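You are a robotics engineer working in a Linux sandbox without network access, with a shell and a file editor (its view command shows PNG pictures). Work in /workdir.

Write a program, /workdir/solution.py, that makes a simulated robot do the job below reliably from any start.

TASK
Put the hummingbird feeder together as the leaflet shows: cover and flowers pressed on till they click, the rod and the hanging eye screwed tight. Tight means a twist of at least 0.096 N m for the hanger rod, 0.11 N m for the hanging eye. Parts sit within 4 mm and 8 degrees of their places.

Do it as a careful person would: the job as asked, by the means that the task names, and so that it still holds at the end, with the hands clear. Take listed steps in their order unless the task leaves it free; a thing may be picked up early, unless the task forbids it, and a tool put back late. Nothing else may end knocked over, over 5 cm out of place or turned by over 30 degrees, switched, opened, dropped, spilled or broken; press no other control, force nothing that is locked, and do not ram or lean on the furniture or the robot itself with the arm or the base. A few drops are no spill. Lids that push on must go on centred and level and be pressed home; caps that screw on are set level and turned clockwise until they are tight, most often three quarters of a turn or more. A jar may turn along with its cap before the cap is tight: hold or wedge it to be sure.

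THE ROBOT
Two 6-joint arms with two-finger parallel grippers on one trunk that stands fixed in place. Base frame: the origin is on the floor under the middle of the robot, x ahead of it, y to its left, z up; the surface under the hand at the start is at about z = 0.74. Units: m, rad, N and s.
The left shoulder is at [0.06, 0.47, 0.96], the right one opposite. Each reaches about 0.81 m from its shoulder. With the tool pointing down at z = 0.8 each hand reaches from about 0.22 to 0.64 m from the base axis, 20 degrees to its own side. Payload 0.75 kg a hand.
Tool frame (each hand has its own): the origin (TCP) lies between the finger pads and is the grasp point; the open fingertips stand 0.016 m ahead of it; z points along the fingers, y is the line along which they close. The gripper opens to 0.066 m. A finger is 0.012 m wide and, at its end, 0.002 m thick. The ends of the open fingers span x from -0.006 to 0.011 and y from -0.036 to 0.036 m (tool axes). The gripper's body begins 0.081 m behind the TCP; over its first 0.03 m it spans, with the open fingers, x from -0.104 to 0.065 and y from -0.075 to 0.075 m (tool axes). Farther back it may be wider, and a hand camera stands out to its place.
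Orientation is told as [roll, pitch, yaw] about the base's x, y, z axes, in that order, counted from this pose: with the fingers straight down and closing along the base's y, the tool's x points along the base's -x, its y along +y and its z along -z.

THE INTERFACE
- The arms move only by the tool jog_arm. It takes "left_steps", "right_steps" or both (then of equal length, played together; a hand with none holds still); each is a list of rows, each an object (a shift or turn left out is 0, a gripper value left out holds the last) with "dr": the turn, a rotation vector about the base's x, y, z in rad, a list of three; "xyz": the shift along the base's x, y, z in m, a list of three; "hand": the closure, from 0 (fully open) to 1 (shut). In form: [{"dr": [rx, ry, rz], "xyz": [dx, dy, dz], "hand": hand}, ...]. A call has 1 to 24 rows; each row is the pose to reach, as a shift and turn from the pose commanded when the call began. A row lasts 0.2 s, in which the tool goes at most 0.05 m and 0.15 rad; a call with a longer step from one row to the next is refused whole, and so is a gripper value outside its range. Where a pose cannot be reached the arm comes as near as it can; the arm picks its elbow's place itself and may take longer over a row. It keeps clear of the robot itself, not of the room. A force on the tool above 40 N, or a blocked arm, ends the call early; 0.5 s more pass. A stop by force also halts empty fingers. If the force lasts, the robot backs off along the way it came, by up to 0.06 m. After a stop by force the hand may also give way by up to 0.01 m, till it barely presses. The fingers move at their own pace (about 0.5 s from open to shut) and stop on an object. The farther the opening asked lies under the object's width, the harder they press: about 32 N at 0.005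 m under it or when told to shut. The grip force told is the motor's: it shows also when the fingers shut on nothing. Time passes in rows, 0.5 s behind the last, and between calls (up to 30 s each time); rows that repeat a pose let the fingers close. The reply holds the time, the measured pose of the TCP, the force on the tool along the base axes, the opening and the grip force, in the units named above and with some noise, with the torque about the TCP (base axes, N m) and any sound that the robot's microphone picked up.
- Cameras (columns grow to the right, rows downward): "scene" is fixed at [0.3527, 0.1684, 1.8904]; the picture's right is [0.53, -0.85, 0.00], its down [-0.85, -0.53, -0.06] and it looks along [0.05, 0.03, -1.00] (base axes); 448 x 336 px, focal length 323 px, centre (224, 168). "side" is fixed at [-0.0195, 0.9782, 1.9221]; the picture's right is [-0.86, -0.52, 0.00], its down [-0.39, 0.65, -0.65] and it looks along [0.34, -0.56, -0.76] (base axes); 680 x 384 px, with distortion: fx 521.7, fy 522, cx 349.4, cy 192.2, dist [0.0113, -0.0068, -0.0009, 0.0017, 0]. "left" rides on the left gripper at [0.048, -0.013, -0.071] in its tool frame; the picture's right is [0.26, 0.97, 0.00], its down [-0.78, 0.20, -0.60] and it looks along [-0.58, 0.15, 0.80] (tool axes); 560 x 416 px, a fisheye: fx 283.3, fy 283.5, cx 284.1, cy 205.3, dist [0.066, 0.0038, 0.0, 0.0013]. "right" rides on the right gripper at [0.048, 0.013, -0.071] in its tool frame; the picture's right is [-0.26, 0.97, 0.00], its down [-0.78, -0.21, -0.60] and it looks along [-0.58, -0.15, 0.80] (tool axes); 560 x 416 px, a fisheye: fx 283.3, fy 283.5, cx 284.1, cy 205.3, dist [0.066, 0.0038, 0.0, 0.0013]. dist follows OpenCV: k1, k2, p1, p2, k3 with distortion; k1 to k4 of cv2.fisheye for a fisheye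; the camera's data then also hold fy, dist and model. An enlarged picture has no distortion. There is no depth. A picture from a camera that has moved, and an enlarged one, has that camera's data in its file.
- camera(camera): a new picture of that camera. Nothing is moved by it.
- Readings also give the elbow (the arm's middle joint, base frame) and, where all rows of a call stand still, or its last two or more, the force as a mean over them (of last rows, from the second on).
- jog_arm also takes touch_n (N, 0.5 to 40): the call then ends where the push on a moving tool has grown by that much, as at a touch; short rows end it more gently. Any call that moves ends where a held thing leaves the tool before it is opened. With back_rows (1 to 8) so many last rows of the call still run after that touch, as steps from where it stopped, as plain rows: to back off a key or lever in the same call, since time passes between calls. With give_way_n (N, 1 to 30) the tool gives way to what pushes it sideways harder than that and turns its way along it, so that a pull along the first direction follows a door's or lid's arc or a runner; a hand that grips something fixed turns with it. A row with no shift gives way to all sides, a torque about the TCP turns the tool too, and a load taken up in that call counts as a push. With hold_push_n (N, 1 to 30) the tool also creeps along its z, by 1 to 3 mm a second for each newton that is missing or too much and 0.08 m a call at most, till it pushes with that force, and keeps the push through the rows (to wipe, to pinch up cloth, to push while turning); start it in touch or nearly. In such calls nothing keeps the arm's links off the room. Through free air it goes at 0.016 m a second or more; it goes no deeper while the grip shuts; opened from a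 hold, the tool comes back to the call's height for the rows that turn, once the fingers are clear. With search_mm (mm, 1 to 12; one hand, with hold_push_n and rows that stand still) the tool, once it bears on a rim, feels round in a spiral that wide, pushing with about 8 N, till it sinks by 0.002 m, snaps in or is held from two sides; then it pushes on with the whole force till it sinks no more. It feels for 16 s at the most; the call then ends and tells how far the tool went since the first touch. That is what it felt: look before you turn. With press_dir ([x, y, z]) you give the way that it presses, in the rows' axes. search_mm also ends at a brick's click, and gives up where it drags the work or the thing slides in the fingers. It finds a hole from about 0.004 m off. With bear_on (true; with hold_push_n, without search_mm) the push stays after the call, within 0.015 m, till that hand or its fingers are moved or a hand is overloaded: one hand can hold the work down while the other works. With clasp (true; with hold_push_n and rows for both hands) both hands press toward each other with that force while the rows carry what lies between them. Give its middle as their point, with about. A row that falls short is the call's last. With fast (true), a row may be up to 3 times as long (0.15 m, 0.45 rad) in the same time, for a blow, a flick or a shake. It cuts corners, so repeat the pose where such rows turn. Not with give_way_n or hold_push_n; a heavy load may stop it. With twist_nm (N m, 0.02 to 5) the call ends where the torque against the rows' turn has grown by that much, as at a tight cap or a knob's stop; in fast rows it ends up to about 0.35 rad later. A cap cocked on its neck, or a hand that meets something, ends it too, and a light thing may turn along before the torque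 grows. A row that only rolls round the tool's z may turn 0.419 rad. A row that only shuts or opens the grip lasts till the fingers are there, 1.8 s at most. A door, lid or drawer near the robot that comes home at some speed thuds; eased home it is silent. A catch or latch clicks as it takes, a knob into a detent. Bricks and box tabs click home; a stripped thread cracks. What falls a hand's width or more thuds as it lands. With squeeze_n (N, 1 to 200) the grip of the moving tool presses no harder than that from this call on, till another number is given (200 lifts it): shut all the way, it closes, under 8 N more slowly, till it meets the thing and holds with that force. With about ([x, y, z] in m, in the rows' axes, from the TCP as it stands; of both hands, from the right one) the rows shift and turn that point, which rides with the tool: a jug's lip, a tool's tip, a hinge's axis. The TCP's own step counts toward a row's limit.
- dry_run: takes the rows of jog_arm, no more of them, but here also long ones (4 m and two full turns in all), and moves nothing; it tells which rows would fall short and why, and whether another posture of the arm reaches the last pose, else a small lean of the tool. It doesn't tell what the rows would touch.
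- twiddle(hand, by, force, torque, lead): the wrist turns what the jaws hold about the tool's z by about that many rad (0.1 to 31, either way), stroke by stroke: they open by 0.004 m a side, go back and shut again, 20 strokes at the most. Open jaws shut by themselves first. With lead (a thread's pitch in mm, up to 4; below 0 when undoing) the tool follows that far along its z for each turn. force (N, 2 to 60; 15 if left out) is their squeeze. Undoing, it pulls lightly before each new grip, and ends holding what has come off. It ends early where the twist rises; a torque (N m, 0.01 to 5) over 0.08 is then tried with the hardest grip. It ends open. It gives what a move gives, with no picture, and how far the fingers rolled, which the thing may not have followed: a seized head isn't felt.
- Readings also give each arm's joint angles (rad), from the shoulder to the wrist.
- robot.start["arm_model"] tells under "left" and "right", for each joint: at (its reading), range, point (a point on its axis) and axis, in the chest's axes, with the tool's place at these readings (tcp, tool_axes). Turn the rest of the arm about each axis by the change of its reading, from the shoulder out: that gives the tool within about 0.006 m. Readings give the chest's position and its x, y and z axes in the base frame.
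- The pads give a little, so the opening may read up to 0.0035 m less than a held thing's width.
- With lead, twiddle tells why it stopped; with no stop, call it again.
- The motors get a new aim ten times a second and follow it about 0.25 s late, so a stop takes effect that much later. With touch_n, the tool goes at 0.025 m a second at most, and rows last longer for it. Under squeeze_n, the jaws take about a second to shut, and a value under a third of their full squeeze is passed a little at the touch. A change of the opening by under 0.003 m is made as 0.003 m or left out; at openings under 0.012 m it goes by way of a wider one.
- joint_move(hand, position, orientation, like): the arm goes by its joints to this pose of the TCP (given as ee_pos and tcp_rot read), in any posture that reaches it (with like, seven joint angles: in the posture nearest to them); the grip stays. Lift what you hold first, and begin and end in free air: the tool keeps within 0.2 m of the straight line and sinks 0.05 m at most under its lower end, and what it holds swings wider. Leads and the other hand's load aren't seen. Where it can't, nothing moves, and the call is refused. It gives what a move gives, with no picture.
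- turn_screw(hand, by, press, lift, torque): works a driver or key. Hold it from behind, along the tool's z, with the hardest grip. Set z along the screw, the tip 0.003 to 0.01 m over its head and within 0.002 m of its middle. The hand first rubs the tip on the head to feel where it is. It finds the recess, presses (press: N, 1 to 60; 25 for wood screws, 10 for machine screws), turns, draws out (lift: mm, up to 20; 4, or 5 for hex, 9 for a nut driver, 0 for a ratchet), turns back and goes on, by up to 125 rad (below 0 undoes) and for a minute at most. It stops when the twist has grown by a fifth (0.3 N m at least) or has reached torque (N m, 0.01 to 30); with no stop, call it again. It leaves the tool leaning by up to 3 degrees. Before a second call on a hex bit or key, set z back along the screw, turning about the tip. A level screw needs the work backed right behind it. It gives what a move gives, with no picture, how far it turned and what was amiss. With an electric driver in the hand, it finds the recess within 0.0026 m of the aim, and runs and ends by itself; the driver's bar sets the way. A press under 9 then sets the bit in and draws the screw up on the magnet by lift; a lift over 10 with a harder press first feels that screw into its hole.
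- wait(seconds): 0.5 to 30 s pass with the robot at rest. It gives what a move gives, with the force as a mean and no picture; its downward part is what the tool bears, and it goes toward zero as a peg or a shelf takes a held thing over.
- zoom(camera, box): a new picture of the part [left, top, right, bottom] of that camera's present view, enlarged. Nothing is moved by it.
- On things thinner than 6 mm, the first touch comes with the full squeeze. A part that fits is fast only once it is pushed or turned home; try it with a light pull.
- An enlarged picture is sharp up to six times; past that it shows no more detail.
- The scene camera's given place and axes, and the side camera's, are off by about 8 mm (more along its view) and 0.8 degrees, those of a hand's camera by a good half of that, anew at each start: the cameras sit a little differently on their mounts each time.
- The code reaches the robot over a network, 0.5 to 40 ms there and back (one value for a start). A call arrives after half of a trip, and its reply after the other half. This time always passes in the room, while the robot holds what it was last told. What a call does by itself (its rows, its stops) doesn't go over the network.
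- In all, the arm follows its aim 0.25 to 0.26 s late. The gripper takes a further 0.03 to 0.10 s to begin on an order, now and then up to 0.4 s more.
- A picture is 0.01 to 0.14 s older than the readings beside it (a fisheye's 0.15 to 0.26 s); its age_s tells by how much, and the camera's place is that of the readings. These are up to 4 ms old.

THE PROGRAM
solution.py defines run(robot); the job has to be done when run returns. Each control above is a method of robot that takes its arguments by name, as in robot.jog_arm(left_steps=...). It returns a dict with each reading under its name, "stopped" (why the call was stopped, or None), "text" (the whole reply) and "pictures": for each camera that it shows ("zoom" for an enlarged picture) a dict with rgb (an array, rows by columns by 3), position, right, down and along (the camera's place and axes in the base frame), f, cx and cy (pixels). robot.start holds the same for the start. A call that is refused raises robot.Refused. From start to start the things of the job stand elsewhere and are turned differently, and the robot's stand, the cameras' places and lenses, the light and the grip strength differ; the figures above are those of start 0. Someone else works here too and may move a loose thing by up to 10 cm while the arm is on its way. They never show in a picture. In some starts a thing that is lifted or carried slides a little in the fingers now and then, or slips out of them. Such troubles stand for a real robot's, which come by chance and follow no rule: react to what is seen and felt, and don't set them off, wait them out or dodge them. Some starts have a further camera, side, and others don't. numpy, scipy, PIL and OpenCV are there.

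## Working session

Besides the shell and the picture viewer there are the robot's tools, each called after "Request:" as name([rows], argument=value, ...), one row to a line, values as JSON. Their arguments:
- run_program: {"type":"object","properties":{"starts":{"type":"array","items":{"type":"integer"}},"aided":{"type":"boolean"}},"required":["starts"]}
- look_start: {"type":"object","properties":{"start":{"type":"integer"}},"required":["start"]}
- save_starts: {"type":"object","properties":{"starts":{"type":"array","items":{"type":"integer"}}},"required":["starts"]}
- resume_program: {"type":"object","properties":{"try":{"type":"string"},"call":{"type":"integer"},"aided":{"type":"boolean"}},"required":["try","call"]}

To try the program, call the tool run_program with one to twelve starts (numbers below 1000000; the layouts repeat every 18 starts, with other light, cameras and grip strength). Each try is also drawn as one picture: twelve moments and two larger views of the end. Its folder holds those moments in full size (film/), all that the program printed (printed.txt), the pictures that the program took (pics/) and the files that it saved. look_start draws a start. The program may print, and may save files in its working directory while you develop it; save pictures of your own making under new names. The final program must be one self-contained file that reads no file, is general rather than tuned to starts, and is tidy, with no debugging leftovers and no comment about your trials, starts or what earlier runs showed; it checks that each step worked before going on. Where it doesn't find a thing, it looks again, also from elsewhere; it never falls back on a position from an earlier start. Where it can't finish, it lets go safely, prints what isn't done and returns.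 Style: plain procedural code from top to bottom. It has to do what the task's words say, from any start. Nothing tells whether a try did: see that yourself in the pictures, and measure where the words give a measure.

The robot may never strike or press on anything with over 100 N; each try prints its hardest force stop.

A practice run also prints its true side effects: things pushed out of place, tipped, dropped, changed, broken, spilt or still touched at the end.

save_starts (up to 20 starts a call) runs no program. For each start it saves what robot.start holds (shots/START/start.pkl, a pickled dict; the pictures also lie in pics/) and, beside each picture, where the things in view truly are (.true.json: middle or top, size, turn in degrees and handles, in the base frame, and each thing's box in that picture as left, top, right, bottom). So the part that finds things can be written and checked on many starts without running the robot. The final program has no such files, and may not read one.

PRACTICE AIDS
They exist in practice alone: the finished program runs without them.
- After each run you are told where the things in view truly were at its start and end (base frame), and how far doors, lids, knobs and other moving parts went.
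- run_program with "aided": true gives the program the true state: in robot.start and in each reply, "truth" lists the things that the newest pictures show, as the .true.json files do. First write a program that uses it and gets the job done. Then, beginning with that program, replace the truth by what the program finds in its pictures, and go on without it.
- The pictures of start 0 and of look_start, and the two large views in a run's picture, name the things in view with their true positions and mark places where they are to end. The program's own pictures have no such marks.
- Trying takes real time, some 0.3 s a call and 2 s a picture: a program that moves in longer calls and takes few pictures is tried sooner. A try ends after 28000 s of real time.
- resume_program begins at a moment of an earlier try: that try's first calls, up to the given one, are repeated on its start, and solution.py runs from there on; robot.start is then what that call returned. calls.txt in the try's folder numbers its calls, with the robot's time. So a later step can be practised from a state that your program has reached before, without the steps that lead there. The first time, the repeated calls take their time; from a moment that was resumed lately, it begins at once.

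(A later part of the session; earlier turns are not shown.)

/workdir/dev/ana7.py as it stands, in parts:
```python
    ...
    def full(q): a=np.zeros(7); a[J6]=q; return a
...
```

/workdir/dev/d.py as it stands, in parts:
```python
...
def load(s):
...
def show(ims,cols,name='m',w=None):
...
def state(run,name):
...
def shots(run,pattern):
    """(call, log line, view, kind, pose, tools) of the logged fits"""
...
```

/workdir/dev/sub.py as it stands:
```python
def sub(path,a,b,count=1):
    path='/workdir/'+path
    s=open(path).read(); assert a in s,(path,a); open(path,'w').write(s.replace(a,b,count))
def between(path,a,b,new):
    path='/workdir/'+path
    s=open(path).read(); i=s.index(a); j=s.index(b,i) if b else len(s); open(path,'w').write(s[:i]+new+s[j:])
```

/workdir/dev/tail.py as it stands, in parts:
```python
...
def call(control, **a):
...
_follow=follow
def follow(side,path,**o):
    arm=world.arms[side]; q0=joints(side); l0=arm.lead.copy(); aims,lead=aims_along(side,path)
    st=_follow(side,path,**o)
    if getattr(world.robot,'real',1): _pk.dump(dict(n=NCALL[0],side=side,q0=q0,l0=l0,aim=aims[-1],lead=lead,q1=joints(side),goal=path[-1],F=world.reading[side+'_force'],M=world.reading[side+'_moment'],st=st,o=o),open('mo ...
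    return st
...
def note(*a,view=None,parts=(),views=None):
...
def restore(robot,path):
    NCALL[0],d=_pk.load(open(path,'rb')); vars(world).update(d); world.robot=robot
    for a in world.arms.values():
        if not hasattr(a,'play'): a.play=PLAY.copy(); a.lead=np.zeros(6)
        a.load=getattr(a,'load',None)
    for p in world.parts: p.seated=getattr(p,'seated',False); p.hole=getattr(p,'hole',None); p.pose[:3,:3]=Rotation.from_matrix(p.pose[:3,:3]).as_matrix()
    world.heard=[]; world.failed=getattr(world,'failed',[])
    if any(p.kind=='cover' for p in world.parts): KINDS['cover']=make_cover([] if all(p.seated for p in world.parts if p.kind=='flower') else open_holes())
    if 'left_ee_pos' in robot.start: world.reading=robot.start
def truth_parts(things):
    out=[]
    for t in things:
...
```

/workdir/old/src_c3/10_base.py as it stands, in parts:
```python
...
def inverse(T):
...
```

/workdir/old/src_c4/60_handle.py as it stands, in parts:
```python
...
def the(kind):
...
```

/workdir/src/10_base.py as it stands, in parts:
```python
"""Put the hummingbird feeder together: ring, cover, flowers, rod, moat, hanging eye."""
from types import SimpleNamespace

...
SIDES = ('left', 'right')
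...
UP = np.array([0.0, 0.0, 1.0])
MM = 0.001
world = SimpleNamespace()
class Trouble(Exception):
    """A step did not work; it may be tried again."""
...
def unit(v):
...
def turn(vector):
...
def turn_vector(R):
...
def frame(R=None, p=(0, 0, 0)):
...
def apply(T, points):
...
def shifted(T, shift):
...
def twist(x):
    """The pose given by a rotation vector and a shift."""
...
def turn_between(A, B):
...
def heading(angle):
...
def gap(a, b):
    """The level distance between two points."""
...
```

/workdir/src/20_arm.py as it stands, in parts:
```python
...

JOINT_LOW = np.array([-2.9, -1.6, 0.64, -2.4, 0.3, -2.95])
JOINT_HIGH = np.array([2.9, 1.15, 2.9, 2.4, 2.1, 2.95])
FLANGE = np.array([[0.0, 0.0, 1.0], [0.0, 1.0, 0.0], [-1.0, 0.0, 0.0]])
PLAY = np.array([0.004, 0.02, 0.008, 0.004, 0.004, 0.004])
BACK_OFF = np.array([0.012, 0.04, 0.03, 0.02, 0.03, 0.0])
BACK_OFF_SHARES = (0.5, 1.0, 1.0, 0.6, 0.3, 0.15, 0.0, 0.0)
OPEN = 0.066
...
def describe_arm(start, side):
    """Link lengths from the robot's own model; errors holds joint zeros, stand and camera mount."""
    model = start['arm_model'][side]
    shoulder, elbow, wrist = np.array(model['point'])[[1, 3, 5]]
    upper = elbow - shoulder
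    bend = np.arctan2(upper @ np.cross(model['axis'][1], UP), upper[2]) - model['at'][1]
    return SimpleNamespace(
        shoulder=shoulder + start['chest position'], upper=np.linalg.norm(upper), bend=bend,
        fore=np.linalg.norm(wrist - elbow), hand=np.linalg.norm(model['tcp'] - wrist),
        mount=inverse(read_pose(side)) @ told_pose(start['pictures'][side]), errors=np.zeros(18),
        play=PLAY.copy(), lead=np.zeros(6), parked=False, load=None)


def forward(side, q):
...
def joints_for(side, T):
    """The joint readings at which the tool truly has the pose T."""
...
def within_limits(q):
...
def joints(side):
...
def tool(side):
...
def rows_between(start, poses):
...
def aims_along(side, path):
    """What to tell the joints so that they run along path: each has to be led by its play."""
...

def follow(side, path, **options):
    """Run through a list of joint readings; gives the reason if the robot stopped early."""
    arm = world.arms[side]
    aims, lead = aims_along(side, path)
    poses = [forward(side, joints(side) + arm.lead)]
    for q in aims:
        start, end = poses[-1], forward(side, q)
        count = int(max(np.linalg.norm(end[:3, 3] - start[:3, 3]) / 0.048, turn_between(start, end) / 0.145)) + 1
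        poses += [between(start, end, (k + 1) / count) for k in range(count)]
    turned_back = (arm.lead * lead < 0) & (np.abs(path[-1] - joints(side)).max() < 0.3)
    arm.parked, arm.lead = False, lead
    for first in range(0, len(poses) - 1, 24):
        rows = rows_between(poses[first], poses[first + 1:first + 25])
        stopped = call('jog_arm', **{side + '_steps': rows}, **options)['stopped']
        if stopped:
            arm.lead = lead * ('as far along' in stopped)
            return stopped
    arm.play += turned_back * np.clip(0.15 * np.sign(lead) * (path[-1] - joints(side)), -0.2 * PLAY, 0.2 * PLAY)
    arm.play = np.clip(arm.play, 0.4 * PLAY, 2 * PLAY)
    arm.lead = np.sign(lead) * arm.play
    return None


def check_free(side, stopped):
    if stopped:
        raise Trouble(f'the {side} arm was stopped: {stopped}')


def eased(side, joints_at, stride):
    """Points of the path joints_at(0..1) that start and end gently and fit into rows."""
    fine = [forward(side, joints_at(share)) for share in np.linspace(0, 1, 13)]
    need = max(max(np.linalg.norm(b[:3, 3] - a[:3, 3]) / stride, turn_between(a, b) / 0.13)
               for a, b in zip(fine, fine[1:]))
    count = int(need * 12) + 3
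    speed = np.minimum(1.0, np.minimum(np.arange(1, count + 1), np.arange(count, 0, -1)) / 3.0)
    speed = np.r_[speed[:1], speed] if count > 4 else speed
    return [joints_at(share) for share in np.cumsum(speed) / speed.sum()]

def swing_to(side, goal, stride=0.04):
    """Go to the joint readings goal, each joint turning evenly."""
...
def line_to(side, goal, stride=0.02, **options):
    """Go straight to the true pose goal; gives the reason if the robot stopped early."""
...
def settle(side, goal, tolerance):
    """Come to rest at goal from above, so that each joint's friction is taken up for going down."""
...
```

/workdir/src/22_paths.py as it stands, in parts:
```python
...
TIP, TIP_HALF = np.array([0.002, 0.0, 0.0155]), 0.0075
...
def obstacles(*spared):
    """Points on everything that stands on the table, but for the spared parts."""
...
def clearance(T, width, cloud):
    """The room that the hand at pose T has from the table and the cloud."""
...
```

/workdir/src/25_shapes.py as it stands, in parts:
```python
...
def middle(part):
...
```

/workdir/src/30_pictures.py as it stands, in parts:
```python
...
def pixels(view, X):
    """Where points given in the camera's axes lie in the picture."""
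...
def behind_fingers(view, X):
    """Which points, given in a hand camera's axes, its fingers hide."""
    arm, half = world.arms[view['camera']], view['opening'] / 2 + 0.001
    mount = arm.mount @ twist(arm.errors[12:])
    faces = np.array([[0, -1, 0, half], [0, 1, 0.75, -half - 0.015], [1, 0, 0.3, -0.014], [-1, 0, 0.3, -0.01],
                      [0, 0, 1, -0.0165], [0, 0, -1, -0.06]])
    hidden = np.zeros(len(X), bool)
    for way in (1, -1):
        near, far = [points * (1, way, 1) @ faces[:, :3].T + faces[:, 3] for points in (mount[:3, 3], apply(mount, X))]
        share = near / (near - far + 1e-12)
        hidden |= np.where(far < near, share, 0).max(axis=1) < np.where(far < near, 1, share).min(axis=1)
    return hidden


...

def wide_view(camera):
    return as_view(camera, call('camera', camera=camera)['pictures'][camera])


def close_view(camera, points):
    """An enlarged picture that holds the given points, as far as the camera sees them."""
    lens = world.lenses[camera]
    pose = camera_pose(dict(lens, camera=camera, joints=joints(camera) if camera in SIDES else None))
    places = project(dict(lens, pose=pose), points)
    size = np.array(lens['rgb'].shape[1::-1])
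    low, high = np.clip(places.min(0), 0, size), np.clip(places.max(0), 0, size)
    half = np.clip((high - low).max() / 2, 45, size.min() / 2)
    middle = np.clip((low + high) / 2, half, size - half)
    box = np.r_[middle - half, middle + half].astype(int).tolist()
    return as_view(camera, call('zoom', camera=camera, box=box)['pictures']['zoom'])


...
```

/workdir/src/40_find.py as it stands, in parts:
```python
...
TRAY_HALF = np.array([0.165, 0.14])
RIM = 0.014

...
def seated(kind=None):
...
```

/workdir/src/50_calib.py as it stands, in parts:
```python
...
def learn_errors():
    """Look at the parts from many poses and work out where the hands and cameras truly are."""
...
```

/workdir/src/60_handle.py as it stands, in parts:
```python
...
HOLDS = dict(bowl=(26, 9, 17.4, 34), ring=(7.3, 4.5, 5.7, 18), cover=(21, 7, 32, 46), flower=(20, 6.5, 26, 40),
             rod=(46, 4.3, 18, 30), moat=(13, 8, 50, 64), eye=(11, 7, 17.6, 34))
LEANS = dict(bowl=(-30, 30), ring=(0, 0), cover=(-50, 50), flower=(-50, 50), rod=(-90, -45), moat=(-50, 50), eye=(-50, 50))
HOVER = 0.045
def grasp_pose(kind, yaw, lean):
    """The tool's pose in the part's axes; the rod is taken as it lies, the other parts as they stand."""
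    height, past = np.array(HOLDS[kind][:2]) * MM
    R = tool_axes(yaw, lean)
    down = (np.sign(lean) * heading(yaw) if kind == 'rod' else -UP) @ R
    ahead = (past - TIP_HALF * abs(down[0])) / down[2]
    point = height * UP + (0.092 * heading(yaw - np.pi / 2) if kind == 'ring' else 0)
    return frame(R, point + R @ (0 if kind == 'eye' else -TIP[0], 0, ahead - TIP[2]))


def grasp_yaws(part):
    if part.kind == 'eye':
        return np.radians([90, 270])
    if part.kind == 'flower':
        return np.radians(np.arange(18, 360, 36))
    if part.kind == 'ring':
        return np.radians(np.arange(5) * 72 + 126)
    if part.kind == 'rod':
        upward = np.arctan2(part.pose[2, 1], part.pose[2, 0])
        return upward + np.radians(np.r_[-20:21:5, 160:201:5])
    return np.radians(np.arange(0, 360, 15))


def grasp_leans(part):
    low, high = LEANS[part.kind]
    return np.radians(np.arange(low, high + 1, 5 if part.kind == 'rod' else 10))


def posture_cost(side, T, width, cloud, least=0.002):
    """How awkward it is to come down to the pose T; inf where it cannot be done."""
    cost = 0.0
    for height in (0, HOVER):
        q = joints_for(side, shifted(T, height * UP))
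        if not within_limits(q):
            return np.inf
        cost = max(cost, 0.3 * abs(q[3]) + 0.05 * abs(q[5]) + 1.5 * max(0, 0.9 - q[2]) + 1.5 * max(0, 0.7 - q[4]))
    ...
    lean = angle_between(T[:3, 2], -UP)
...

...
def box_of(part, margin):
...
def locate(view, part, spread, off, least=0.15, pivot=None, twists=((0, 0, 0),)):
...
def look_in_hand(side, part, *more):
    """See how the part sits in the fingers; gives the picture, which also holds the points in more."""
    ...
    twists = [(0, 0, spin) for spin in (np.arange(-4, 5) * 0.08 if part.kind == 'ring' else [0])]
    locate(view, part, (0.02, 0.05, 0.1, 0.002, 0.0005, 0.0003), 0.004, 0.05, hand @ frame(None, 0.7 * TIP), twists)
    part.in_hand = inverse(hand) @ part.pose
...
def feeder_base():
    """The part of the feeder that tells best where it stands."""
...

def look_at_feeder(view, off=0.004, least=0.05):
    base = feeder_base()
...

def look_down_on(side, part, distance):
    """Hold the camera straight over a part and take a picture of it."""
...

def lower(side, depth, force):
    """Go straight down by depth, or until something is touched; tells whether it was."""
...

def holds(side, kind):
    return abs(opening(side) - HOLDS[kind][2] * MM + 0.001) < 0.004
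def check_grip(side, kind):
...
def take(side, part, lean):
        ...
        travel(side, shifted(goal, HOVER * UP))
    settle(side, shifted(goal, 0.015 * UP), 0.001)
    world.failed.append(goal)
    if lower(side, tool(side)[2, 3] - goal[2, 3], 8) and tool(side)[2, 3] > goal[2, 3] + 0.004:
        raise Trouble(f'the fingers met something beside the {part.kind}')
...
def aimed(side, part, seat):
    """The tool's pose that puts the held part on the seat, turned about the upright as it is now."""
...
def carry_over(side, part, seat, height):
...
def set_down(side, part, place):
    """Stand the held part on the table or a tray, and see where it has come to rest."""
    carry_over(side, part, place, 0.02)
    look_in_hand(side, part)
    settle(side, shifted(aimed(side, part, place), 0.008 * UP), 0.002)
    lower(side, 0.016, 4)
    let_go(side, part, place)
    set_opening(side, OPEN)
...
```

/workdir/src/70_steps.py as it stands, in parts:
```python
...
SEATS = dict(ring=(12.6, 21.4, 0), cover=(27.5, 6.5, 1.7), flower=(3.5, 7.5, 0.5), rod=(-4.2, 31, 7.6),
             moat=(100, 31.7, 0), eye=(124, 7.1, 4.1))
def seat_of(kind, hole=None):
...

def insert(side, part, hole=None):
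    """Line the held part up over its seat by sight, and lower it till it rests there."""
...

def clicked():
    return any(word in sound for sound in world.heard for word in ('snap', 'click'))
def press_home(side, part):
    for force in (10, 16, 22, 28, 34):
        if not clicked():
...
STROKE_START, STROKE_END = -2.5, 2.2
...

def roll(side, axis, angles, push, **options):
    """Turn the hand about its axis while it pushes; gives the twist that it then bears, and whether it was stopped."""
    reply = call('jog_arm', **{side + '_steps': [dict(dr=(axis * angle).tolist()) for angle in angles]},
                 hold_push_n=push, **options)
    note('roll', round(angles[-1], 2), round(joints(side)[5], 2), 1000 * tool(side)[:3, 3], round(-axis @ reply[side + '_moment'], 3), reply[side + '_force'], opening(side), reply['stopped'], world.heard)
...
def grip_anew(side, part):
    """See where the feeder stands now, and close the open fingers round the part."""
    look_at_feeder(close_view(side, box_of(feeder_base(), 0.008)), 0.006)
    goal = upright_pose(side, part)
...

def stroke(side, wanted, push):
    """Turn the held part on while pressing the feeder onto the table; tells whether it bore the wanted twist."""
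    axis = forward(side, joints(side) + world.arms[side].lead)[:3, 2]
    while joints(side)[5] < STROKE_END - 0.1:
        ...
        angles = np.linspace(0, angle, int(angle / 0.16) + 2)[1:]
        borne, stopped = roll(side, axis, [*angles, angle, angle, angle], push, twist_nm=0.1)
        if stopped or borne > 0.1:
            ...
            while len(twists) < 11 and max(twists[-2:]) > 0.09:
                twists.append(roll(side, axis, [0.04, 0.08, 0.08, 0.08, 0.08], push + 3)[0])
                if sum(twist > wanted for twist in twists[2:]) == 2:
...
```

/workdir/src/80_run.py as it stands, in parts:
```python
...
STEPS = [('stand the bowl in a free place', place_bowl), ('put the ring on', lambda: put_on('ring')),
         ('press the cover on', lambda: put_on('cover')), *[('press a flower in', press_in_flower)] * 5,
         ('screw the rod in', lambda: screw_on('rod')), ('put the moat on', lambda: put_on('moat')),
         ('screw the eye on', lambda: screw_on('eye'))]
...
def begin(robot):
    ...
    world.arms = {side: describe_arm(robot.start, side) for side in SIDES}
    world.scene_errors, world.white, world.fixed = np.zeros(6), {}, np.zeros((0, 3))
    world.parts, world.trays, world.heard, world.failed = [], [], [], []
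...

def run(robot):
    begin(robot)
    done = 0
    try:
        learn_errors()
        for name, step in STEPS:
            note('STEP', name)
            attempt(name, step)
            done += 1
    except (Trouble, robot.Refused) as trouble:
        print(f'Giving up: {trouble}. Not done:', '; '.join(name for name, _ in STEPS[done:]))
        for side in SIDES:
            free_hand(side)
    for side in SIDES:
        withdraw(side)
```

View /workdir/pics/m.png

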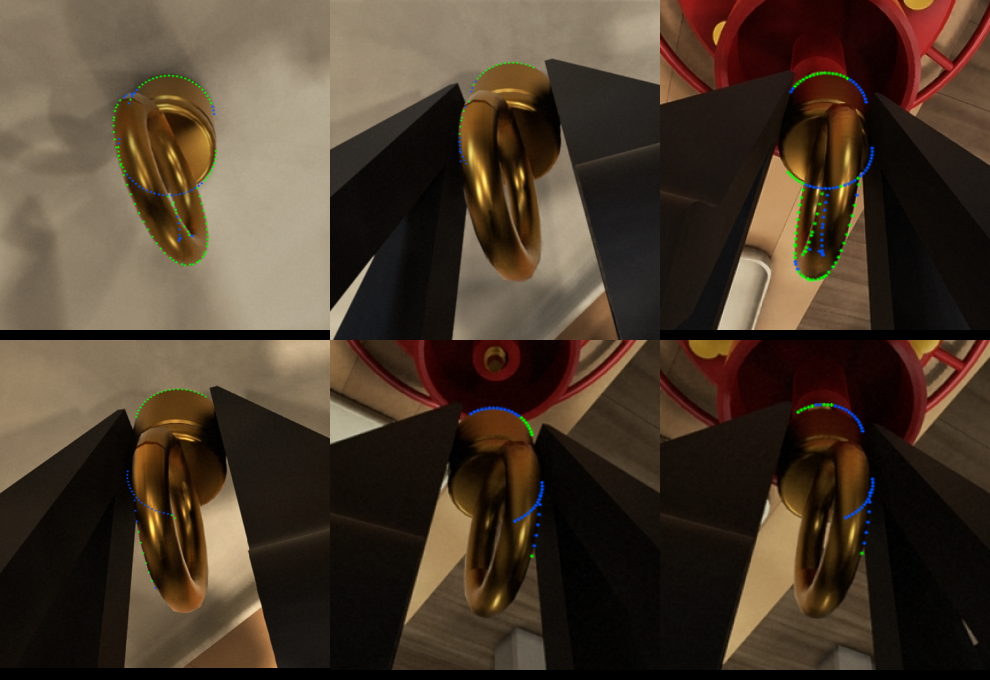

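```bash
cd /workdir; cat > dev/x8.py <<'E'
import sys; sys.path.insert(0,'dev')
from d import *
ims=[]
for run,ns in (('039_start1',(654,680)),('039_start6',(223,))):
    state(run,'01')
    for n,line,v,kind,pose,tools in shots(run,'locate (eye|cover)'):
        if n not in ns or (kind=='cover')!=(n==223): continue
        im=v['rgb'].copy(); im=(255*(im/255.)**.55).astype(np.uint8); arm=world.arms[v['camera']]; T=inverse(arm.mount@twist(arm.errors[12:]))
        for sl,col in ((.1,(255,0,0)),(.2,(0,255,0)),(.3,(0,200,255))):
            for sg in (1,-1):
                for sx in (1,-1):
                    b=np.linspace(0,.066,12); u=pixels(v,apply(T,np.c_[.002+sx*(.007+sl*b),np.full(12,sg*(v['opening']/2+.0005)),.016-b]))
                    for p in u: cv2.circle(im,tuple(p.astype(int).tolist()),2,col,-1)
        ims.append(im)
show(ims,3,w=440)
E
python3 dev/x8.py
```

```text
(no output)
```

View /workdir/pics/m.png

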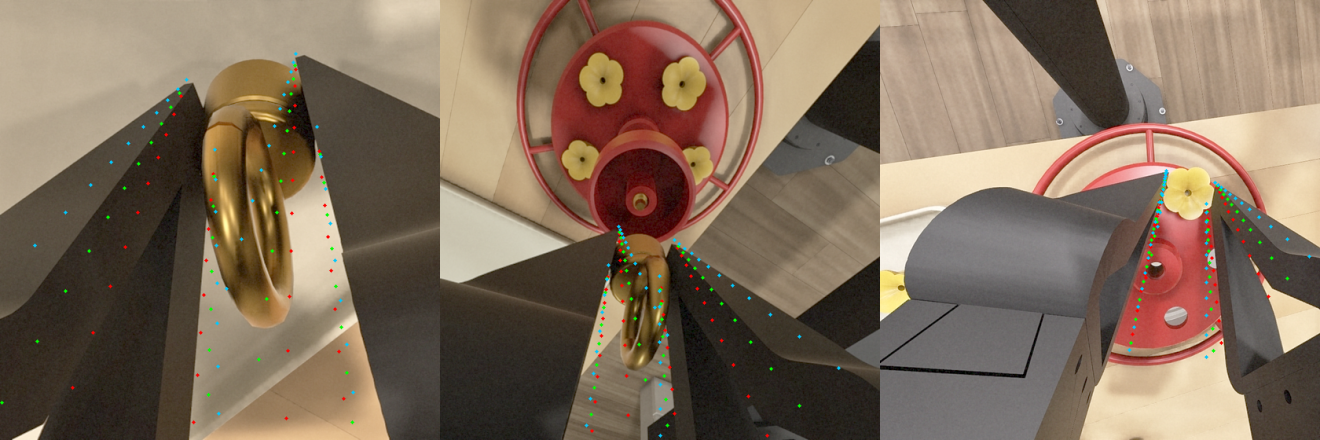

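```bash
cd /workdir; python3 - <<'E'
import sys; sys.path.insert(0,'dev')
from sub import *
sub('src/30_pictures.py','''    faces = np.array([[0, -1, 0, half], [0, 1, 0.75, -half - 0.015], [1, 0, 0.3, -0.014], [-1, 0, 0.3, -0.01],''','''    faces = np.array([[0, -1, -0.09, half + 0.001], [0, 1, 0.75, -half - 0.015], [1, 0, 0.2, -0.012], [-1, 0, 0.3, -0.01],''')
sub('src/30_pictures.py','''def wide_view(camera):
    return''','''def calm_down(camera):
    """A hand camera's picture is older than the readings, so its arm has to be at rest."""
    if camera in SIDES:
        call('wait', seconds=0.5)


def wide_view(camera):
    calm_down(camera)
    return''')
sub('src/30_pictures.py','''    lens = world.lenses[camera]
''','''    calm_down(camera)
    lens = world.lenses[camera]
''')
# the command is remembered
sub('src/20_arm.py',"play=PLAY.copy(), lead=np.zeros(6), parked=False, load=None)","play=PLAY.copy(), lead=np.zeros(6), command=np.array(model['at'])[[0, 1, 3, 4, 5, 6]], parked=False, load=None)")
between('src/20_arm.py','def follow(','def check_free','''def follow(side, path, **options):
    """Run through a list of joint readings; gives the reason if the robot stopped early."""
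    arm = world.arms[side]
    aims, lead = aims_along(side, path)
    poses = [forward(side, arm.command)]
    for q in aims:
        start, end = poses[-1], forward(side, q)
        count = int(max(np.linalg.norm(end[:3, 3] - start[:3, 3]) / 0.048, turn_between(start, end) / 0.145)) + 1
        poses += [between(start, end, (k + 1) / count) for k in range(count)]
    moved = np.abs(np.array(path) - joints(side)).max(axis=0) > 0.01
    turned_back = (arm.lead * lead < 0) & (np.abs(path[-1] - joints(side)).max() < 0.3)
    arm.parked = False
    for first in range(0, len(poses) - 1, 24):
        rows = rows_between(poses[first], poses[first + 1:first + 25])
        stopped = call('jog_arm', **{side + '_steps': rows}, **options)['stopped']
        if stopped:
            arm.lead = lead * ('as far along' in stopped)
            arm.command = joints(side) + arm.lead
            return stopped
    arm.play += turned_back * np.clip(0.15 * np.sign(lead) * (path[-1] - joints(side)), -0.2 * PLAY, 0.2 * PLAY)
    arm.play = np.clip(arm.play, 0.4 * PLAY, 2 * PLAY)
    arm.lead = np.sign(lead) * arm.play
    arm.command = np.where(moved, joints(side) + arm.lead, aims[-1])
    return None


def push(side, rows, force, **options):
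    """Play rows while the hand pushes down; the soft joints are driven so that the push has no sideways part."""
    arm, q = world.arms[side], joints(side)
    J = np.array([(forward(side, q + step) - forward(side, q))[:3, 3] for step in np.eye(6) * 1e-6]).T
    way = -UP if 'search_mm' in options else -unit(J @ J[2] * 1e12)
    reply = call('jog_arm', **{side + '_steps': rows}, hold_push_n=max(1, force * -way[2]), press_dir=way.tolist(), **options)
    arm.command = joints(side) + arm.lead
    return reply


''')
sub('src/20_arm.py',"BACK_OFF_SHARES = (0.5, 1.0, 1.0, 0.6, 0.3, 0.15, 0.0, 0.0)","BACK_OFF_SHARES = (0.5, 1.0, 1.0, 0.6, 0.3, 0.15, 0.0, 0.0, 0.0)")
between('src/60_handle.py','def lower(','def holds','''def lower(side, goal):
    """Go down to the pose goal in stages that the arm's springiness takes up, as long as the tool follows."""
    while True:
        start = tool(side)
        depth = start[2, 3] - goal[2, 3]
        end = shifted(goal, (depth - 0.011 if depth > 0.013 else 0) * UP)
        follow(side, [joints_for(side, between(start, end, share)) for share in (0.25, 0.5, 0.75, 1, 1)], touch_n=15)
        note('lower', round(1000 * depth, 1), 1000 * (tool(side) - goal)[:3, 3], world.reading[side + '_force'])
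        if depth <= 0.013 or tool(side)[2, 3] > end[2, 3] + 0.004:
            return


def press(side, force, **options):
    start = tool(side)
    reply = push(side, [dict(xyz=[0, 0, 0])] * 6, force, **options)
    note('press', force, options, 1000 * (tool(side) - start)[:3, 3], reply['stopped'], reply[side + '_force'], world.heard)


''')
sub('src/60_handle.py','''    if lower(side, tool(side)[2, 3] - goal[2, 3], 8) and tool(side)[2, 3] > goal[2, 3] + 0.004:''','''    lower(side, goal)
    if tool(side)[2, 3] > goal[2, 3] + 0.004:''')
sub('src/60_handle.py',"settle(side, shifted(goal, 0.015 * UP), 0.001)","settle(side, shifted(goal, (HOLDS[part.kind][1] + 6) * MM * UP), 0.001)")
sub('src/60_handle.py','''    settle(side, shifted(aimed(side, part, place), 0.008 * UP), 0.002)
    lower(side, 0.016, 4)
''','''    goal = aimed(side, part, place)
    settle(side, shifted(goal, 0.007 * UP), 0.002)
    lower(side, shifted(goal, -0.003 * UP))
''')
sub('src/60_handle.py',"(0.02, 0.05, 0.1, 0.002, 0.0005, 0.0003), 0.004, 0.05","(0.02, 0.05, 0.1, 0.002, 0.0005, 0.002), 0.004, 0.15")
between('src/60_handle.py','def look_at_feeder','def look_down_on','''def look_at_feeder(view, mark=None, off=0.004, least=0.15):
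    """Find the feeder in a picture by one of its parts; gives that part's pose as this very picture has it."""
    mark = mark or feeder_base()
    before = mark.pose
    locate(view, mark, (0.01, 0.01, 0.05, 0.01, 0.01, 0.0015), off, least)
    seen, spin = mark.pose, turn_vector(mark.pose[:3, :3] @ before[:3, :3].T) * UP * (mark.kind == 'cover')
    move = frame(turn(spin), (*seen[:2, 3], before[2, 3])) @ frame(None, -before[:3, 3])
    mark.pose = before
    for part in seated():
        part.pose = move @ part.pose
    return seen


''')
between('src/70_steps.py','def insert','def clicked','''def sight(side, part, hole):
    """Look at the held part and at the feeder; gives the tool's pose that brings the part home."""
    mark = the('moat') if part.kind == 'eye' else feeder_base()
    view = look_in_hand(side, part, box_of(mark, 0.005))
    if part.kind == 'cover':
        return aimed(side, part, seat_of('cover'))
    seen = look_at_feeder(view, mark)
    seat = seat_of(part.kind, hole)
    reach = min(seat[2, 3] - mark.pose[2, 3], 0.03)
    point = seat[:3, 3] * (1, 1, 0) + (mark.pose[2, 3] + reach) * UP
    return aimed(side, part, shifted(seat, apply(seen @ inverse(mark.pose), point) - point))


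def insert(side, part, hole=None):
    """Line the held part up over its seat by sight, and lower it till it rests there."""
    mouth, rest = np.array(SEATS[part.kind][1:]) * MM
    carry_over(side, part, seat_of(part.kind, hole), mouth + 0.018)
    if part.kind == 'eye':
        swing_to(side, np.r_[joints(side)[:5], STROKE_START])
    for attempt in range(6):
        for count in range(4):
            goal = shifted(sight(side, part, hole), (attempt > 1) * 0.0012 * heading(attempt * np.pi / 2))
            miss = (tool(side) - goal)[:3, 3] - (mouth + 0.004) * UP
            note('miss', 1000 * miss)
            if np.linalg.norm(miss * (1, 1, 0.2)) < 0.0009:
                break
            settle(side, shifted(goal, (mouth + 0.005) * UP), 0.0006)
        world.heard = []
        lower(side, shifted(goal, (rest - 0.002) * UP))
        down = goal[2, 3] + rest + min(0.003, 0.4 * (mouth - rest))
        if tool(side)[2, 3] > down and part.kind in ('flower', 'cover') and not clicked():
            press(side, 10, search_mm=3)
        note('z', 1000 * (tool(side) - goal)[:3, 3])
        check_grip(side, part.kind)
        if clicked() or tool(side)[2, 3] < down and (part.kind in ('flower', 'cover') or rests(side, part)):
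            return
        check_free(side, line_to(side, shifted(goal, (mouth + 0.014) * UP), 0.01))
    raise Trouble(f'the {part.kind} does not go onto its seat')


def rests(side, part):
    """Whether the held part is seen to be down on its seat."""
    mouth, rest = np.array(SEATS[part.kind][1:]) * MM
    goal = sight(side, part, None)
    miss = (tool(side) - goal)[:3, 3] - rest * UP
    note('rests', 1000 * miss, np.degrees(turn_between(tool(side), goal)))
    return gap(miss, (0, 0)) < 0.004 and miss[2] < min(0.005, 0.5 * (mouth - rest))


''')
sub('src/70_steps.py',"for force in (10, 16, 22, 28, 34):","for force in (10, 15, 20, 25, 30):")
sub('src/70_steps.py','''    reply = call('jog_arm', **{side + '_steps': [dict(dr=(axis * angle).tolist()) for angle in angles]},
                 hold_push_n=push, **options)''','''    reply = push(side, [dict(dr=(axis * angle).tolist()) for angle in angles], force, **options)''')
sub('src/70_steps.py','def roll(side, axis, angles, push, **options)','def roll(side, axis, angles, force, **options)')
sub('src/70_steps.py','def stroke(side, wanted, push)','def stroke(side, wanted, force)')
sub('src/70_steps.py','angle, angle, angle], push,','angle, angle, angle], force,')
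sub('src/70_steps.py','0.08, 0.08], push + 3)','0.08, 0.08], force + 3)')
sub('src/70_steps.py',"forward(side, joints(side) + world.arms[side].lead)[:3, 2]","forward(side, world.arms[side].command)[:3, 2]")
sub('src/70_steps.py',"look_at_feeder(close_view(side, box_of(feeder_base(), 0.008)), 0.006)","look_at_feeder(close_view(side, box_of(feeder_base(), 0.008)), off=0.006)")
sub('dev/tail.py',"        a.load=getattr(a,'load',None)\n","        a.load=getattr(a,'load',None)\n")
sub('dev/tail.py',"    if 'left_ee_pos' in robot.start: world.reading=robot.start","    if 'left_ee_pos' in robot.start: world.reading=robot.start\n    for h,a in world.arms.items():\n        if not hasattr(a,'command'): a.command=joints(h)+a.lead")
E
./build.sh tail full; python3 - <<'E'
import sys; sys.path.insert(0,'dev')
from d import *
st=pickle.load(open('shots/0/start.pkl','rb')); begin(SimpleNamespace(start=st,real=0))
for h in SIDES: print(world.arms[h].command, joints(h))
state('039_start2','07'); f=[p for p in world.parts if p.kind=='flower' and not p.seated][0]; print(middle(f)); world.failed=[]
cloud=obstacles(f)
for side in SIDES:
  for lean in (40,45,50,55):
    r=[]
    for yaw in grasp_yaws(f):
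      for sg in (1,-1):
        T=f.pose@grasp_pose('flower',yaw,sg*np.radians(lean)); q=joints_for(side,T); q2=joints_for(side,shifted(T,HOVER*UP))
        if q[2]>.5: r.append((round(q[2],2),round(q2[2],2),round(q[4],2),within_limits(q),round(1000*clearance(T,.04,cloud),1),sg))
    print(side,lean,[tuple(float(x) for x in t) for t in r])
E
```

```text
[0.8739 0.1087 1.4476 0.0012 1.5963 0.8713] [-0.8744  0.1076  1.4489 -0.0009  1.595  -0.8724]
[ 0.8997  0.2644  1.3601 -0.0002  1.5313  0.899 ] [ 0.8995  0.2641  1.3599 -0.0004  1.5326  0.8995]
[0.638  0.0285 0.7505]
left 40 [(0.68, 0.69, 0.55, 0.0, -0.1, -1.0), (0.63, 0.65, 0.58, 0.0, -0.1, 1.0)]
left 45 [(0.83, 0.85, 0.36, 0.0, -0.2, -1.0), (0.8, 0.82, 0.38, 0.0, -0.2, 1.0)]
left 50 [(0.54, 0.59, 0.74, 0.0, -8.5, -1.0), (0.94, 0.97, 0.2, 0.0, -8.5, -1.0), (0.51, 0.56, 0.75, 0.0, 8.2, 1.0), (0.92, 0.95, 0.21, 0.0, -0.3, 1.0)]
left 55 [(0.65, 0.71, 0.68, 0.0, -20.9, -1.0), (1.02, 1.06, 0.06, 0.0, -20.9, -1.0), (0.63, 0.69, 0.68, 0.0, 0.4, 1.0), (1.01, 1.04, 0.07, 0.0, -0.4, 1.0)]
right 40 []
right 45 []
right 50 []
right 55 [(0.65, 0.71, 0.25, 0.0, -20.9, -1.0), (0.62, 0.68, 0.27, 0.0, -0.1, 1.0)]
```

```bash
cd /workdir; python3 - <<'E'
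import sys; sys.path.insert(0,'dev')
from d import *
st=pickle.load(open('shots/0/start.pkl','rb')); print(st['arm_model']['right']['range'])
state('039_start2','07'); f=[p for p in world.parts if p.kind=='flower' and not p.seated][0]
for lean in (40,45,50):
    for yaw in grasp_yaws(f):
      for sg in (1,-1):
        T=f.pose@grasp_pose('flower',yaw,sg*np.radians(lean)); q=joints_for('left',T)
        if q[2]>.5: print(sg*lean,q)
E
grep -l "short" runs/*/printed.txt | head; grep -n "JOINT_HIGH\|LIM" dev/*.py | head
```

```text
[[-3.05433, 3.05433], [-1.81514, 1.22173], [0.0, 0.0], [0.03491, 3.10669], [-3.05433, 3.05433], [-1.8326, 2.19911], [-3.05433, 3.05433]]
-40 [-0.6827  1.2055  0.6753  0.1233  0.5503  3.0407]
40 [-0.6824  1.2211  0.6342  0.1199  0.5756 -0.0967]
-45 [-0.6844  1.1529  0.828   0.1739  0.3643  2.9897]
45 [-0.684   1.1612  0.8006  0.1673  0.3833 -0.1447]
-50 [-0.518   1.3159  0.5384 -0.7979  0.7401 -1.919 ]
-50 [-0.6859  1.1245  0.938   0.2985  0.1993  2.8648]
50 [-0.5209  1.3259  0.5071 -0.7801  0.7524  1.197 ]
50 [-0.6856  1.1285  0.9179  0.2799  0.2148 -0.2576]
```

```bash
cd /workdir; python3 - <<'E'
import sys; sys.path.insert(0,'dev')
from sub import *
sub('src/20_arm.py'," command=np.array(model['at'])[[0, 1, 3, 4, 5, 6]],","")
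sub('src/80_run.py',"    world.scene_errors, world.white","    for side in SIDES:\n        world.arms[side].command = joints(side)\n    world.scene_errors, world.white")
sub('src/20_arm.py',"JOINT_LOW = np.array([-2.9, -1.6, 0.64, -2.4, 0.3, -2.95])\nJOINT_HIGH = np.array([2.9, 1.15,","JOINT_LOW = np.array([-2.9, -1.6, 0.6, -2.4, 0.18, -2.95])\nJOINT_HIGH = np.array([2.9, 1.19,")
sub('src/40_find.py','RIM = 0.014','RIM = 0.011')
between('src/60_handle.py',"    ahead = (past - TIP_HALF","def grasp_yaws",'''    aside = np.tanh(10 * down[0]) * max(0, 0.0065 - past / (abs(down[0]) + down[2]))
    ahead = (past - (TIP_HALF - abs(aside)) * abs(down[0])) / down[2]
    point = height * UP + (0.092 * heading(yaw - np.pi / 2) if kind == 'ring' else 0)
    return frame(R, point + R @ (0 if kind == 'eye' else -TIP[0] - aside, 0, ahead - TIP[2]))


''')
between('src/60_handle.py',"def grasp_leans","def posture_cost",'''def grasp_leans(part):
    low, high = LEANS[part.kind]
    return np.radians([lean for lean in range(low, high + 1, 5) if lean % 10 == 0 or abs(lean) > 40])


''')
sub('src/60_handle.py',"LEANS = dict(bowl=(-30, 30), ring=(0, 0), cover=(-50, 50), flower=(-50, 50), rod=(-90, -45), moat=(-50, 50), eye=(-50, 50))","LEANS = dict(bowl=(-30, 30), ring=(0, 0), cover=(-50, 55), flower=(-50, 55), rod=(-90, -45), moat=(-50, 55), eye=(-50, 55))")
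# never crash when giving up
between('src/80_run.py',"def run(robot)",None,'''def run(robot):
    begin(robot)
    done = 0
    try:
        learn_errors()
        for name, step in STEPS:
            note('STEP', name)
            attempt(name, step)
            done += 1
    except (Trouble, robot.Refused) as trouble:
        print(f'Giving up: {trouble}. Not done:', '; '.join(name for name, _ in STEPS[done:]))
    for side in SIDES:
        for finish in (free_hand, withdraw) if done < len(STEPS) else (withdraw,):
            try:
                finish(side)
            except (Trouble, robot.Refused) as trouble:
                print(f'Clearing the {side} hand: {trouble}')
''')
sub('src/60_handle.py','''    carry_over(side, part, place, 0.02)
    look_in_hand(side, part)
''','''    carry_over(side, part, place, 0.02)
    with suppress(Trouble):
        look_in_hand(side, part)
''')
sub('src/10_base.py','from types','from contextlib import suppress\nfrom types')
E
./build.sh tail full
```

```text
(no output)
```

Request:
run_program(starts=[2,3,5,6,7,8], aided=true)

```text
start 2: the program ran to its end; ended at 1567 s after 909 calls; force stops 0; side effects: none; picture: runs/041_start2/film.png
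truly, at the start (base frame, m): nectar bowl middle [0.563, 0.173, 0.757], turned 16.0 degrees; perch ring middle [0.437, 0.47, 0.751], turned -91.0 degrees; ant moat middle [0.572, -0.296, 0.752], turned -68.0 degrees; feeder cover middle [0.537, -0.099, 0.757], turned 88.0 degrees; feeding flower middle [0.364, -0.03, 0.754], turned -90.0 degrees; feeding flower middle [0.364, -0.092, 0.754], turned -90.0 degrees; feeding flower middle [0.364, -0.154, 0.754], turned -90.0 degrees; feeding flower middle [0.638, 0.03, 0.75], turned -70.0 degrees; feeding flower middle [0.487, 0.038, 0.75], turned 134.0 degrees; hanger rod middle [0.606, 0.488, 0.753], turned 179.0 degrees; hanging eye middle [0.422, -0.217, 0.765], turned -90.0 degrees; cream parts tray middle [0.482, -0.125, 0.747], turned -90.0 degrees
truly, at the end (base frame, m): nectar bowl middle [0.364, 0.141, 0.757], turned -9.0 degrees; perch ring middle [0.363, 0.142, 0.759], turned 140.0 degrees; ant moat middle [0.364, 0.14, 0.88], turned 113.0 degrees; feeder cover middle [0.364, 0.141, 0.781], turned 137.0 degrees; feeding flower middle [0.358, 0.098, 0.781], turned -116.0 degrees; feeding flower middle [0.404, 0.122, 0.781], turned 123.0 degrees; feeding flower middle [0.321, 0.133, 0.781], turned 64.0 degrees; feeding flower middle [0.394, 0.173, 0.781], turned 86.0 degrees; feeding flower middle [0.343, 0.18, 0.781], turned -20.0 degrees; hanger rod middle [0.364, 0.141, 0.832], turned 167.0 degrees; hanging eye middle [0.422, -0.217, 0.765], turned -90.0 degrees
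truly, parts that move: trash can lid turns from 0 (shut) to 94 (open) degrees: -0 at the start, -0 to -0 on the way, -0 at the end
Trying to stand the bowl in a free place: the bowl is not where it was
Trying to stand the bowl in a free place: the left arm was stopped: stopped in row 6 (left hand): the held thing left the tool; the commanded pose is now the measured one
Trying to press a flower in: the cover is not where it was
Trying to put the moat on: the right hand does not come to rest where it should
Trying to put the moat on: the fingers met something beside the moat
Trying to screw the eye on: no hand can bring the eye to the feeder
Trying to screw the eye on: no hand can bring the eye to the feeder
Trying to screw the eye on: no hand can bring the eye to the feeder
Trying to screw the eye on: no hand can bring the eye to the feeder
Trying to screw the eye on: no hand can bring the eye to the feeder
Giving up: could not screw the eye on. Not done: screw the eye on

start 3: the program ran to its end; ended at 1761 s after 955 calls; force stops 0; side effects: none; picture: runs/041_start3/film.png
truly, at the start (base frame, m): nectar bowl middle [0.455, 0.247, 0.757], turned -6.0 degrees; perch ring middle [0.432, 0.519, 0.751], turned -85.0 degrees; ant moat middle [0.588, -0.133, 0.756], turned 172.0 degrees; feeder cover middle [0.548, 0.003, 0.757], turned -43.0 degrees; feeding flower middle [0.347, 0.002, 0.754], turned -82.0 degrees; feeding flower middle [0.355, -0.059, 0.754], turned -82.0 degrees; feeding flower middle [0.363, -0.121, 0.754], turned -82.0 degrees; feeding flower middle [0.404, 0.039, 0.754], turned -38.0 degrees; feeding flower middle [0.407, -0.02, 0.754], turned 30.0 degrees; hanger rod middle [0.598, 0.554, 0.753], turned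 -175.0 degrees; hanging eye middle [0.429, -0.175, 0.765], turned -82.0 degrees; cream parts tray middle [0.477, -0.076, 0.747], turned -82.0 degrees; cream parts tray middle [0.471, 0.534, 0.747], turned -85.0 degrees
truly, at the end (base frame, m): nectar bowl middle [0.307, 0.188, 0.757], turned -36.0 degrees; perch ring middle [0.307, 0.188, 0.759], turned 141.0 degrees; ant moat middle [0.307, 0.188, 0.88], turned -151.0 degrees; feeder cover middle [0.307, 0.188, 0.781], turned 144.0 degrees; feeding flower middle [0.308, 0.144, 0.781], turned -122.0 degrees; feeding flower middle [0.266, 0.175, 0.781], turned 167.0 degrees; feeding flower middle [0.333, 0.224, 0.781], turned 72.0 degrees; feeding flower middle [0.282, 0.224, 0.781], turned -61.0 degrees; feeding flower middle [0.349, 0.175, 0.781], turned 46.0 degrees; hanger rod middle [0.307, 0.188, 0.832], turned 135.0 degrees; hanging eye middle [0.307, 0.188, 0.913], turned 77.0 degrees; cream parts tray middle [0.471, 0.534, 0.747], turned -85.0 degrees
truly, parts that move: trash can lid turns from 0 (shut) to 94 (open) degrees: -0 at the start, -0 to -0 on the way, -0 at the end
Trying to screw the rod in: the left hand does not come to rest where it should
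Trying to put the moat on: the fingers met something beside the moat
Trying to put the moat on: the cover is not where it was

start 5: the program ran to its end; ended at 805 s after 541 calls; force stops 0; side effects: none; picture: runs/041_start5/film.png
truly, at the start (base frame, m): nectar bowl middle [0.498, 0.11, 0.757], turned -9.0 degrees; perch ring middle [0.452, 0.404, 0.751], turned -91.0 degrees; ant moat middle [0.573, -0.273, 0.756], turned 77.0 degrees; feeder cover middle [0.554, -0.158, 0.757], turned -90.0 degrees; feeding flower middle [0.365, -0.104, 0.754], turned -90.0 degrees; feeding flower middle [0.366, -0.166, 0.754], turned -90.0 degrees; feeding flower middle [0.366, -0.228, 0.754], turned -90.0 degrees; feeding flower middle [0.392, -0.023, 0.75], turned -85.0 degrees; feeding flower middle [0.427, -0.121, 0.754], turned -70.0 degrees; hanger rod middle [0.621, 0.421, 0.753], turned 179.0 degrees; hanging eye middle [0.424, -0.291, 0.765], turned -90.0 degrees; cream parts tray middle [0.484, -0.198, 0.747], turned -90.0 degrees
truly, at the end (base frame, m): nectar bowl middle [0.371, 0.105, 0.757], turned -25.0 degrees; perch ring middle [0.37, 0.104, 0.759], turned 140.0 degrees; ant moat middle [0.573, -0.273, 0.756], turned 77.0 degrees; feeder cover middle [0.371, 0.105, 0.781], turned -18.0 degrees; feeding flower middle [0.357, 0.146, 0.781], turned -20.0 degrees; feeding flower middle [0.357, 0.063, 0.781], turned 107.0 degrees; feeding flower middle [0.327, 0.105, 0.781], turned 89.0 degrees; feeding flower middle [0.406, 0.079, 0.781], turned -54.0 degrees; feeding flower middle [0.126, 0.123, 0.057], turned -93.0 degrees; hanger rod middle [0.621, 0.421, 0.753], turned 179.0 degrees; hanging eye middle [0.424,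 -0.291, 0.765], turned -90.0 degrees
Trying to press a flower in: the flower is not where it was
Trying to press a flower in: the flower did not click
Trying to press a flower in: the right arm was stopped: stopped in row 22 (right hand): the held thing left the tool; the commanded pose is now the measured one
Trying to press a flower in: the flower is not to be seen
Trying to press a flower in: the flower is not to be seen
Trying to press a flower in: the flower is not to be seen
Trying to press a flower in: the flower is not to be seen
Trying to press a flower in: the flower is not to be seen
Giving up: could not press a flower in. Not done: press a flower in; screw the rod in; put the moat on; screw the eye on

start 6: the program ran to its end; ended at 969 s after 583 calls; force stops 0; side effects: none; picture: runs/041_start6/film.png
truly, at the start (base frame, m): nectar bowl middle [0.492, 0.148, 0.757], turned -17.0 degrees; perch ring middle [0.484, 0.414, 0.751], turned -97.0 degrees; ant moat middle [0.637, -0.236, 0.756], turned -46.0 degrees; feeder cover middle [0.593, -0.106, 0.757], turned 109.0 degrees; feeding flower middle [0.407, -0.05, 0.754], turned -85.0 degrees; feeding flower middle [0.413, -0.112, 0.754], turned -85.0 degrees; feeding flower middle [0.419, -0.173, 0.754], turned -85.0 degrees; feeding flower middle [0.61, 0.056, 0.75], turned 160.0 degrees; feeding flower middle [0.533, 0.026, 0.75], turned 64.0 degrees; hanger rod middle [0.654, 0.414, 0.753], turned 173.0 degrees; hanging eye middle [0.483, -0.231, 0.765], turned -85.0 degrees; cream parts tray middle [0.534, -0.133, 0.747], turned -85.0 degrees; cream parts tray middle [0.525, 0.42, 0.747], turned -97.0 degrees; teal t-shirt middle [0.706, 0.799, 0.777], its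 own corners (two of the hem, then the upper outer ends) [[0.623, 0.79, 0.746], [0.693, 0.804, 0.745], [0.752, 0.702, 0.745], [0.647, 0.874, 0.745]], the middle of its top edge [0.794, 0.774, 0.746], 20% lying open; small white wash tub middle [0.707, 0.785, 0.782], turned -90.0 degrees
truly, at the end (base frame, m): nectar bowl middle [0.399, 0.107, 0.757], turned -25.0 degrees; perch ring middle [0.399, 0.106, 0.759], turned -130.0 degrees; ant moat middle [0.637, -0.236, 0.756], turned -46.0 degrees; feeder cover middle [0.399, 0.107, 0.781], turned 104.0 degrees; feeding flower middle [0.422, 0.069, 0.781], turned -101.0 degrees; feeding flower middle [0.401, -0.054, 0.755], turned 35.0 degrees; feeding flower middle [0.419, -0.173, 0.754], turned -85.0 degrees; feeding flower middle [0.402, 0.151, 0.781], turned -41.0 degrees; feeding flower middle [0.358, 0.123, 0.781], turned -136.0 degrees; hanger rod middle [0.654, 0.414, 0.753], turned 173.0 degrees; hanging eye middle [0.483, -0.231, 0.765], turned -85.0 degrees
Trying to put the ring on: the bowl is not where it was
Trying to press a flower in: the flower did not click
Trying to press a flower in: the flower is not where it was
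Trying to press a flower in: the flower is not where it was
Trying to press a flower in: the flower is not where it was
Trying to press a flower in: the flower is not where it was
Giving up: could not press a flower in. Not done: press a flower in; press a flower in; screw the rod in; put the moat on; screw the eye on

start 7: the program ran to its end; ended at 303 s after 225 calls; force stops 0; side effects: none; picture: runs/041_start7/film.png
truly, at the start (base frame, m): nectar bowl middle [0.527, 0.176, 0.757], turned 28.0 degrees; perch ring middle [0.447, 0.478, 0.751], turned -98.0 degrees; ant moat middle [0.548, -0.207, 0.756], turned -96.0 degrees; feeder cover middle [0.555, -0.071, 0.757], turned -23.0 degrees; feeding flower middle [0.367, -0.045, 0.754], turned -86.0 degrees; feeding flower middle [0.371, -0.107, 0.754], turned -86.0 degrees; feeding flower middle [0.374, -0.169, 0.754], turned -86.0 degrees; feeding flower middle [0.417, -0.158, 0.754], turned 6.0 degrees; feeding flower middle [0.401, 0.02, 0.75], turned 8.0 degrees; hanger rod middle [0.616, 0.477, 0.753], turned 172.0 degrees; hanging eye middle [0.436, -0.228, 0.765], turned -86.0 degrees; cream parts tray middle [0.49, -0.133, 0.747], turned -86.0 degrees
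truly, at the end (base frame, m): nectar bowl middle [0.372, 0.159, 0.757], turned 17.0 degrees; perch ring middle [0.366, 0.157, 0.773], turned 155.0 degrees; ant moat middle [0.548, -0.207, 0.756], turned -96.0 degrees; feeder cover middle [0.555, -0.071, 0.757], turned -23.0 degrees; feeding flower middle [0.367, -0.045, 0.754], turned -86.0 degrees; feeding flower middle [0.371, -0.107, 0.754], turned -86.0 degrees; feeding flower middle [0.374, -0.169, 0.754], turned -86.0 degrees; feeding flower middle [0.417, -0.158, 0.754], turned 6.0 degrees; feeding flower middle [0.401, 0.02, 0.75], turned 8.0 degrees; hanger rod middle [0.616, 0.477, 0.753], turned 172.0 degrees; hanging eye middle [0.436, -0.228, 0.765], turned -86.0 degrees
Trying to press the cover on: the feeder is not to be seen
Trying to press the cover on: the feeder is not to be seen
Trying to press the cover on: the feeder is not to be seen
Trying to press the cover on: the feeder is not to be seen
Trying to press the cover on: the feeder is not to be seen
Giving up: could not press the cover on. Not done: press the cover on; press a flower in; press a flower in; press a flower in; press a flower in; press a flower in; screw the rod in; put the moat on; screw the eye on

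start 8: the program ran to its end; ended at 973 s after 625 calls; force stops 0; side effects: none; picture: runs/041_start8/film.png
truly, at the start (base frame, m): nectar bowl middle [0.598, 0.234, 0.757], turned -148.0 degrees; perch ring middle [0.494, 0.528, 0.751], turned -84.0 degrees; ant moat middle [0.635, -0.188, 0.756], turned 136.0 degrees; feeder cover middle [0.613, -0.055, 0.757], turned -93.0 degrees; feeding flower middle [0.428, 0.011, 0.754], turned -93.0 degrees; feeding flower middle [0.425, -0.051, 0.754], turned -93.0 degrees; feeding flower middle [0.422, -0.113, 0.754], turned -93.0 degrees; feeding flower middle [0.478, -0.107, 0.754], turned 60.0 degrees; feeding flower middle [0.575, 0.096, 0.75], turned -114.0 degrees; hanger rod middle [0.66, 0.566, 0.753], turned -174.0 degrees; hanging eye middle [0.476, -0.179, 0.765], turned -93.0 degrees; cream parts tray middle [0.541, -0.091, 0.747], turned -93.0 degrees
truly, at the end (base frame, m): nectar bowl middle [0.425, 0.165, 0.757], turned -169.0 degrees; perch ring middle [0.426, 0.163, 0.759], turned -60.0 degrees; ant moat middle [0.635, -0.188, 0.756], turned 136.0 degrees; feeder cover middle [0.425, 0.165, 0.781], turned -47.0 degrees; feeding flower middle [0.444, 0.125, 0.781], turned -95.0 degrees; feeding flower middle [0.502, 0.184, 0.755], turned 145.0 degrees; feeding flower middle [0.469, 0.17, 0.781], turned 154.0 degrees; feeding flower middle [0.393, 0.135, 0.781], turned 151.0 degrees; feeding flower middle [0.387, 0.186, 0.781], turned 81.0 degrees; hanger rod middle [0.66, 0.566, 0.753], turned -174.0 degrees; hanging eye middle [0.476, -0.179, 0.765], turned -93.0 degrees
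Trying to put the ring on: the ring is not where it was
Trying to press a flower in: the fingers met something beside the flower
Trying to press a flower in: the fingers met something beside the flower
Trying to press a flower in: the left arm was stopped: stopped in row 9 (left hand): the held thing left the tool; the commanded pose is now the measured one
Trying to press a flower in: the cover is not where it was
Trying to press a flower in: the flower is not to be seen
Trying to press a flower in: the flower is not to be seen
Trying to press a flower in: the flower is not to be seen
Trying to press a flower in: the flower is not to be seen
Trying to press a flower in: the flower is not to be seen
Giving up: could not press a flower in. Not done: press a flower in; screw the rod in; put the moat on; screw the eye on
```

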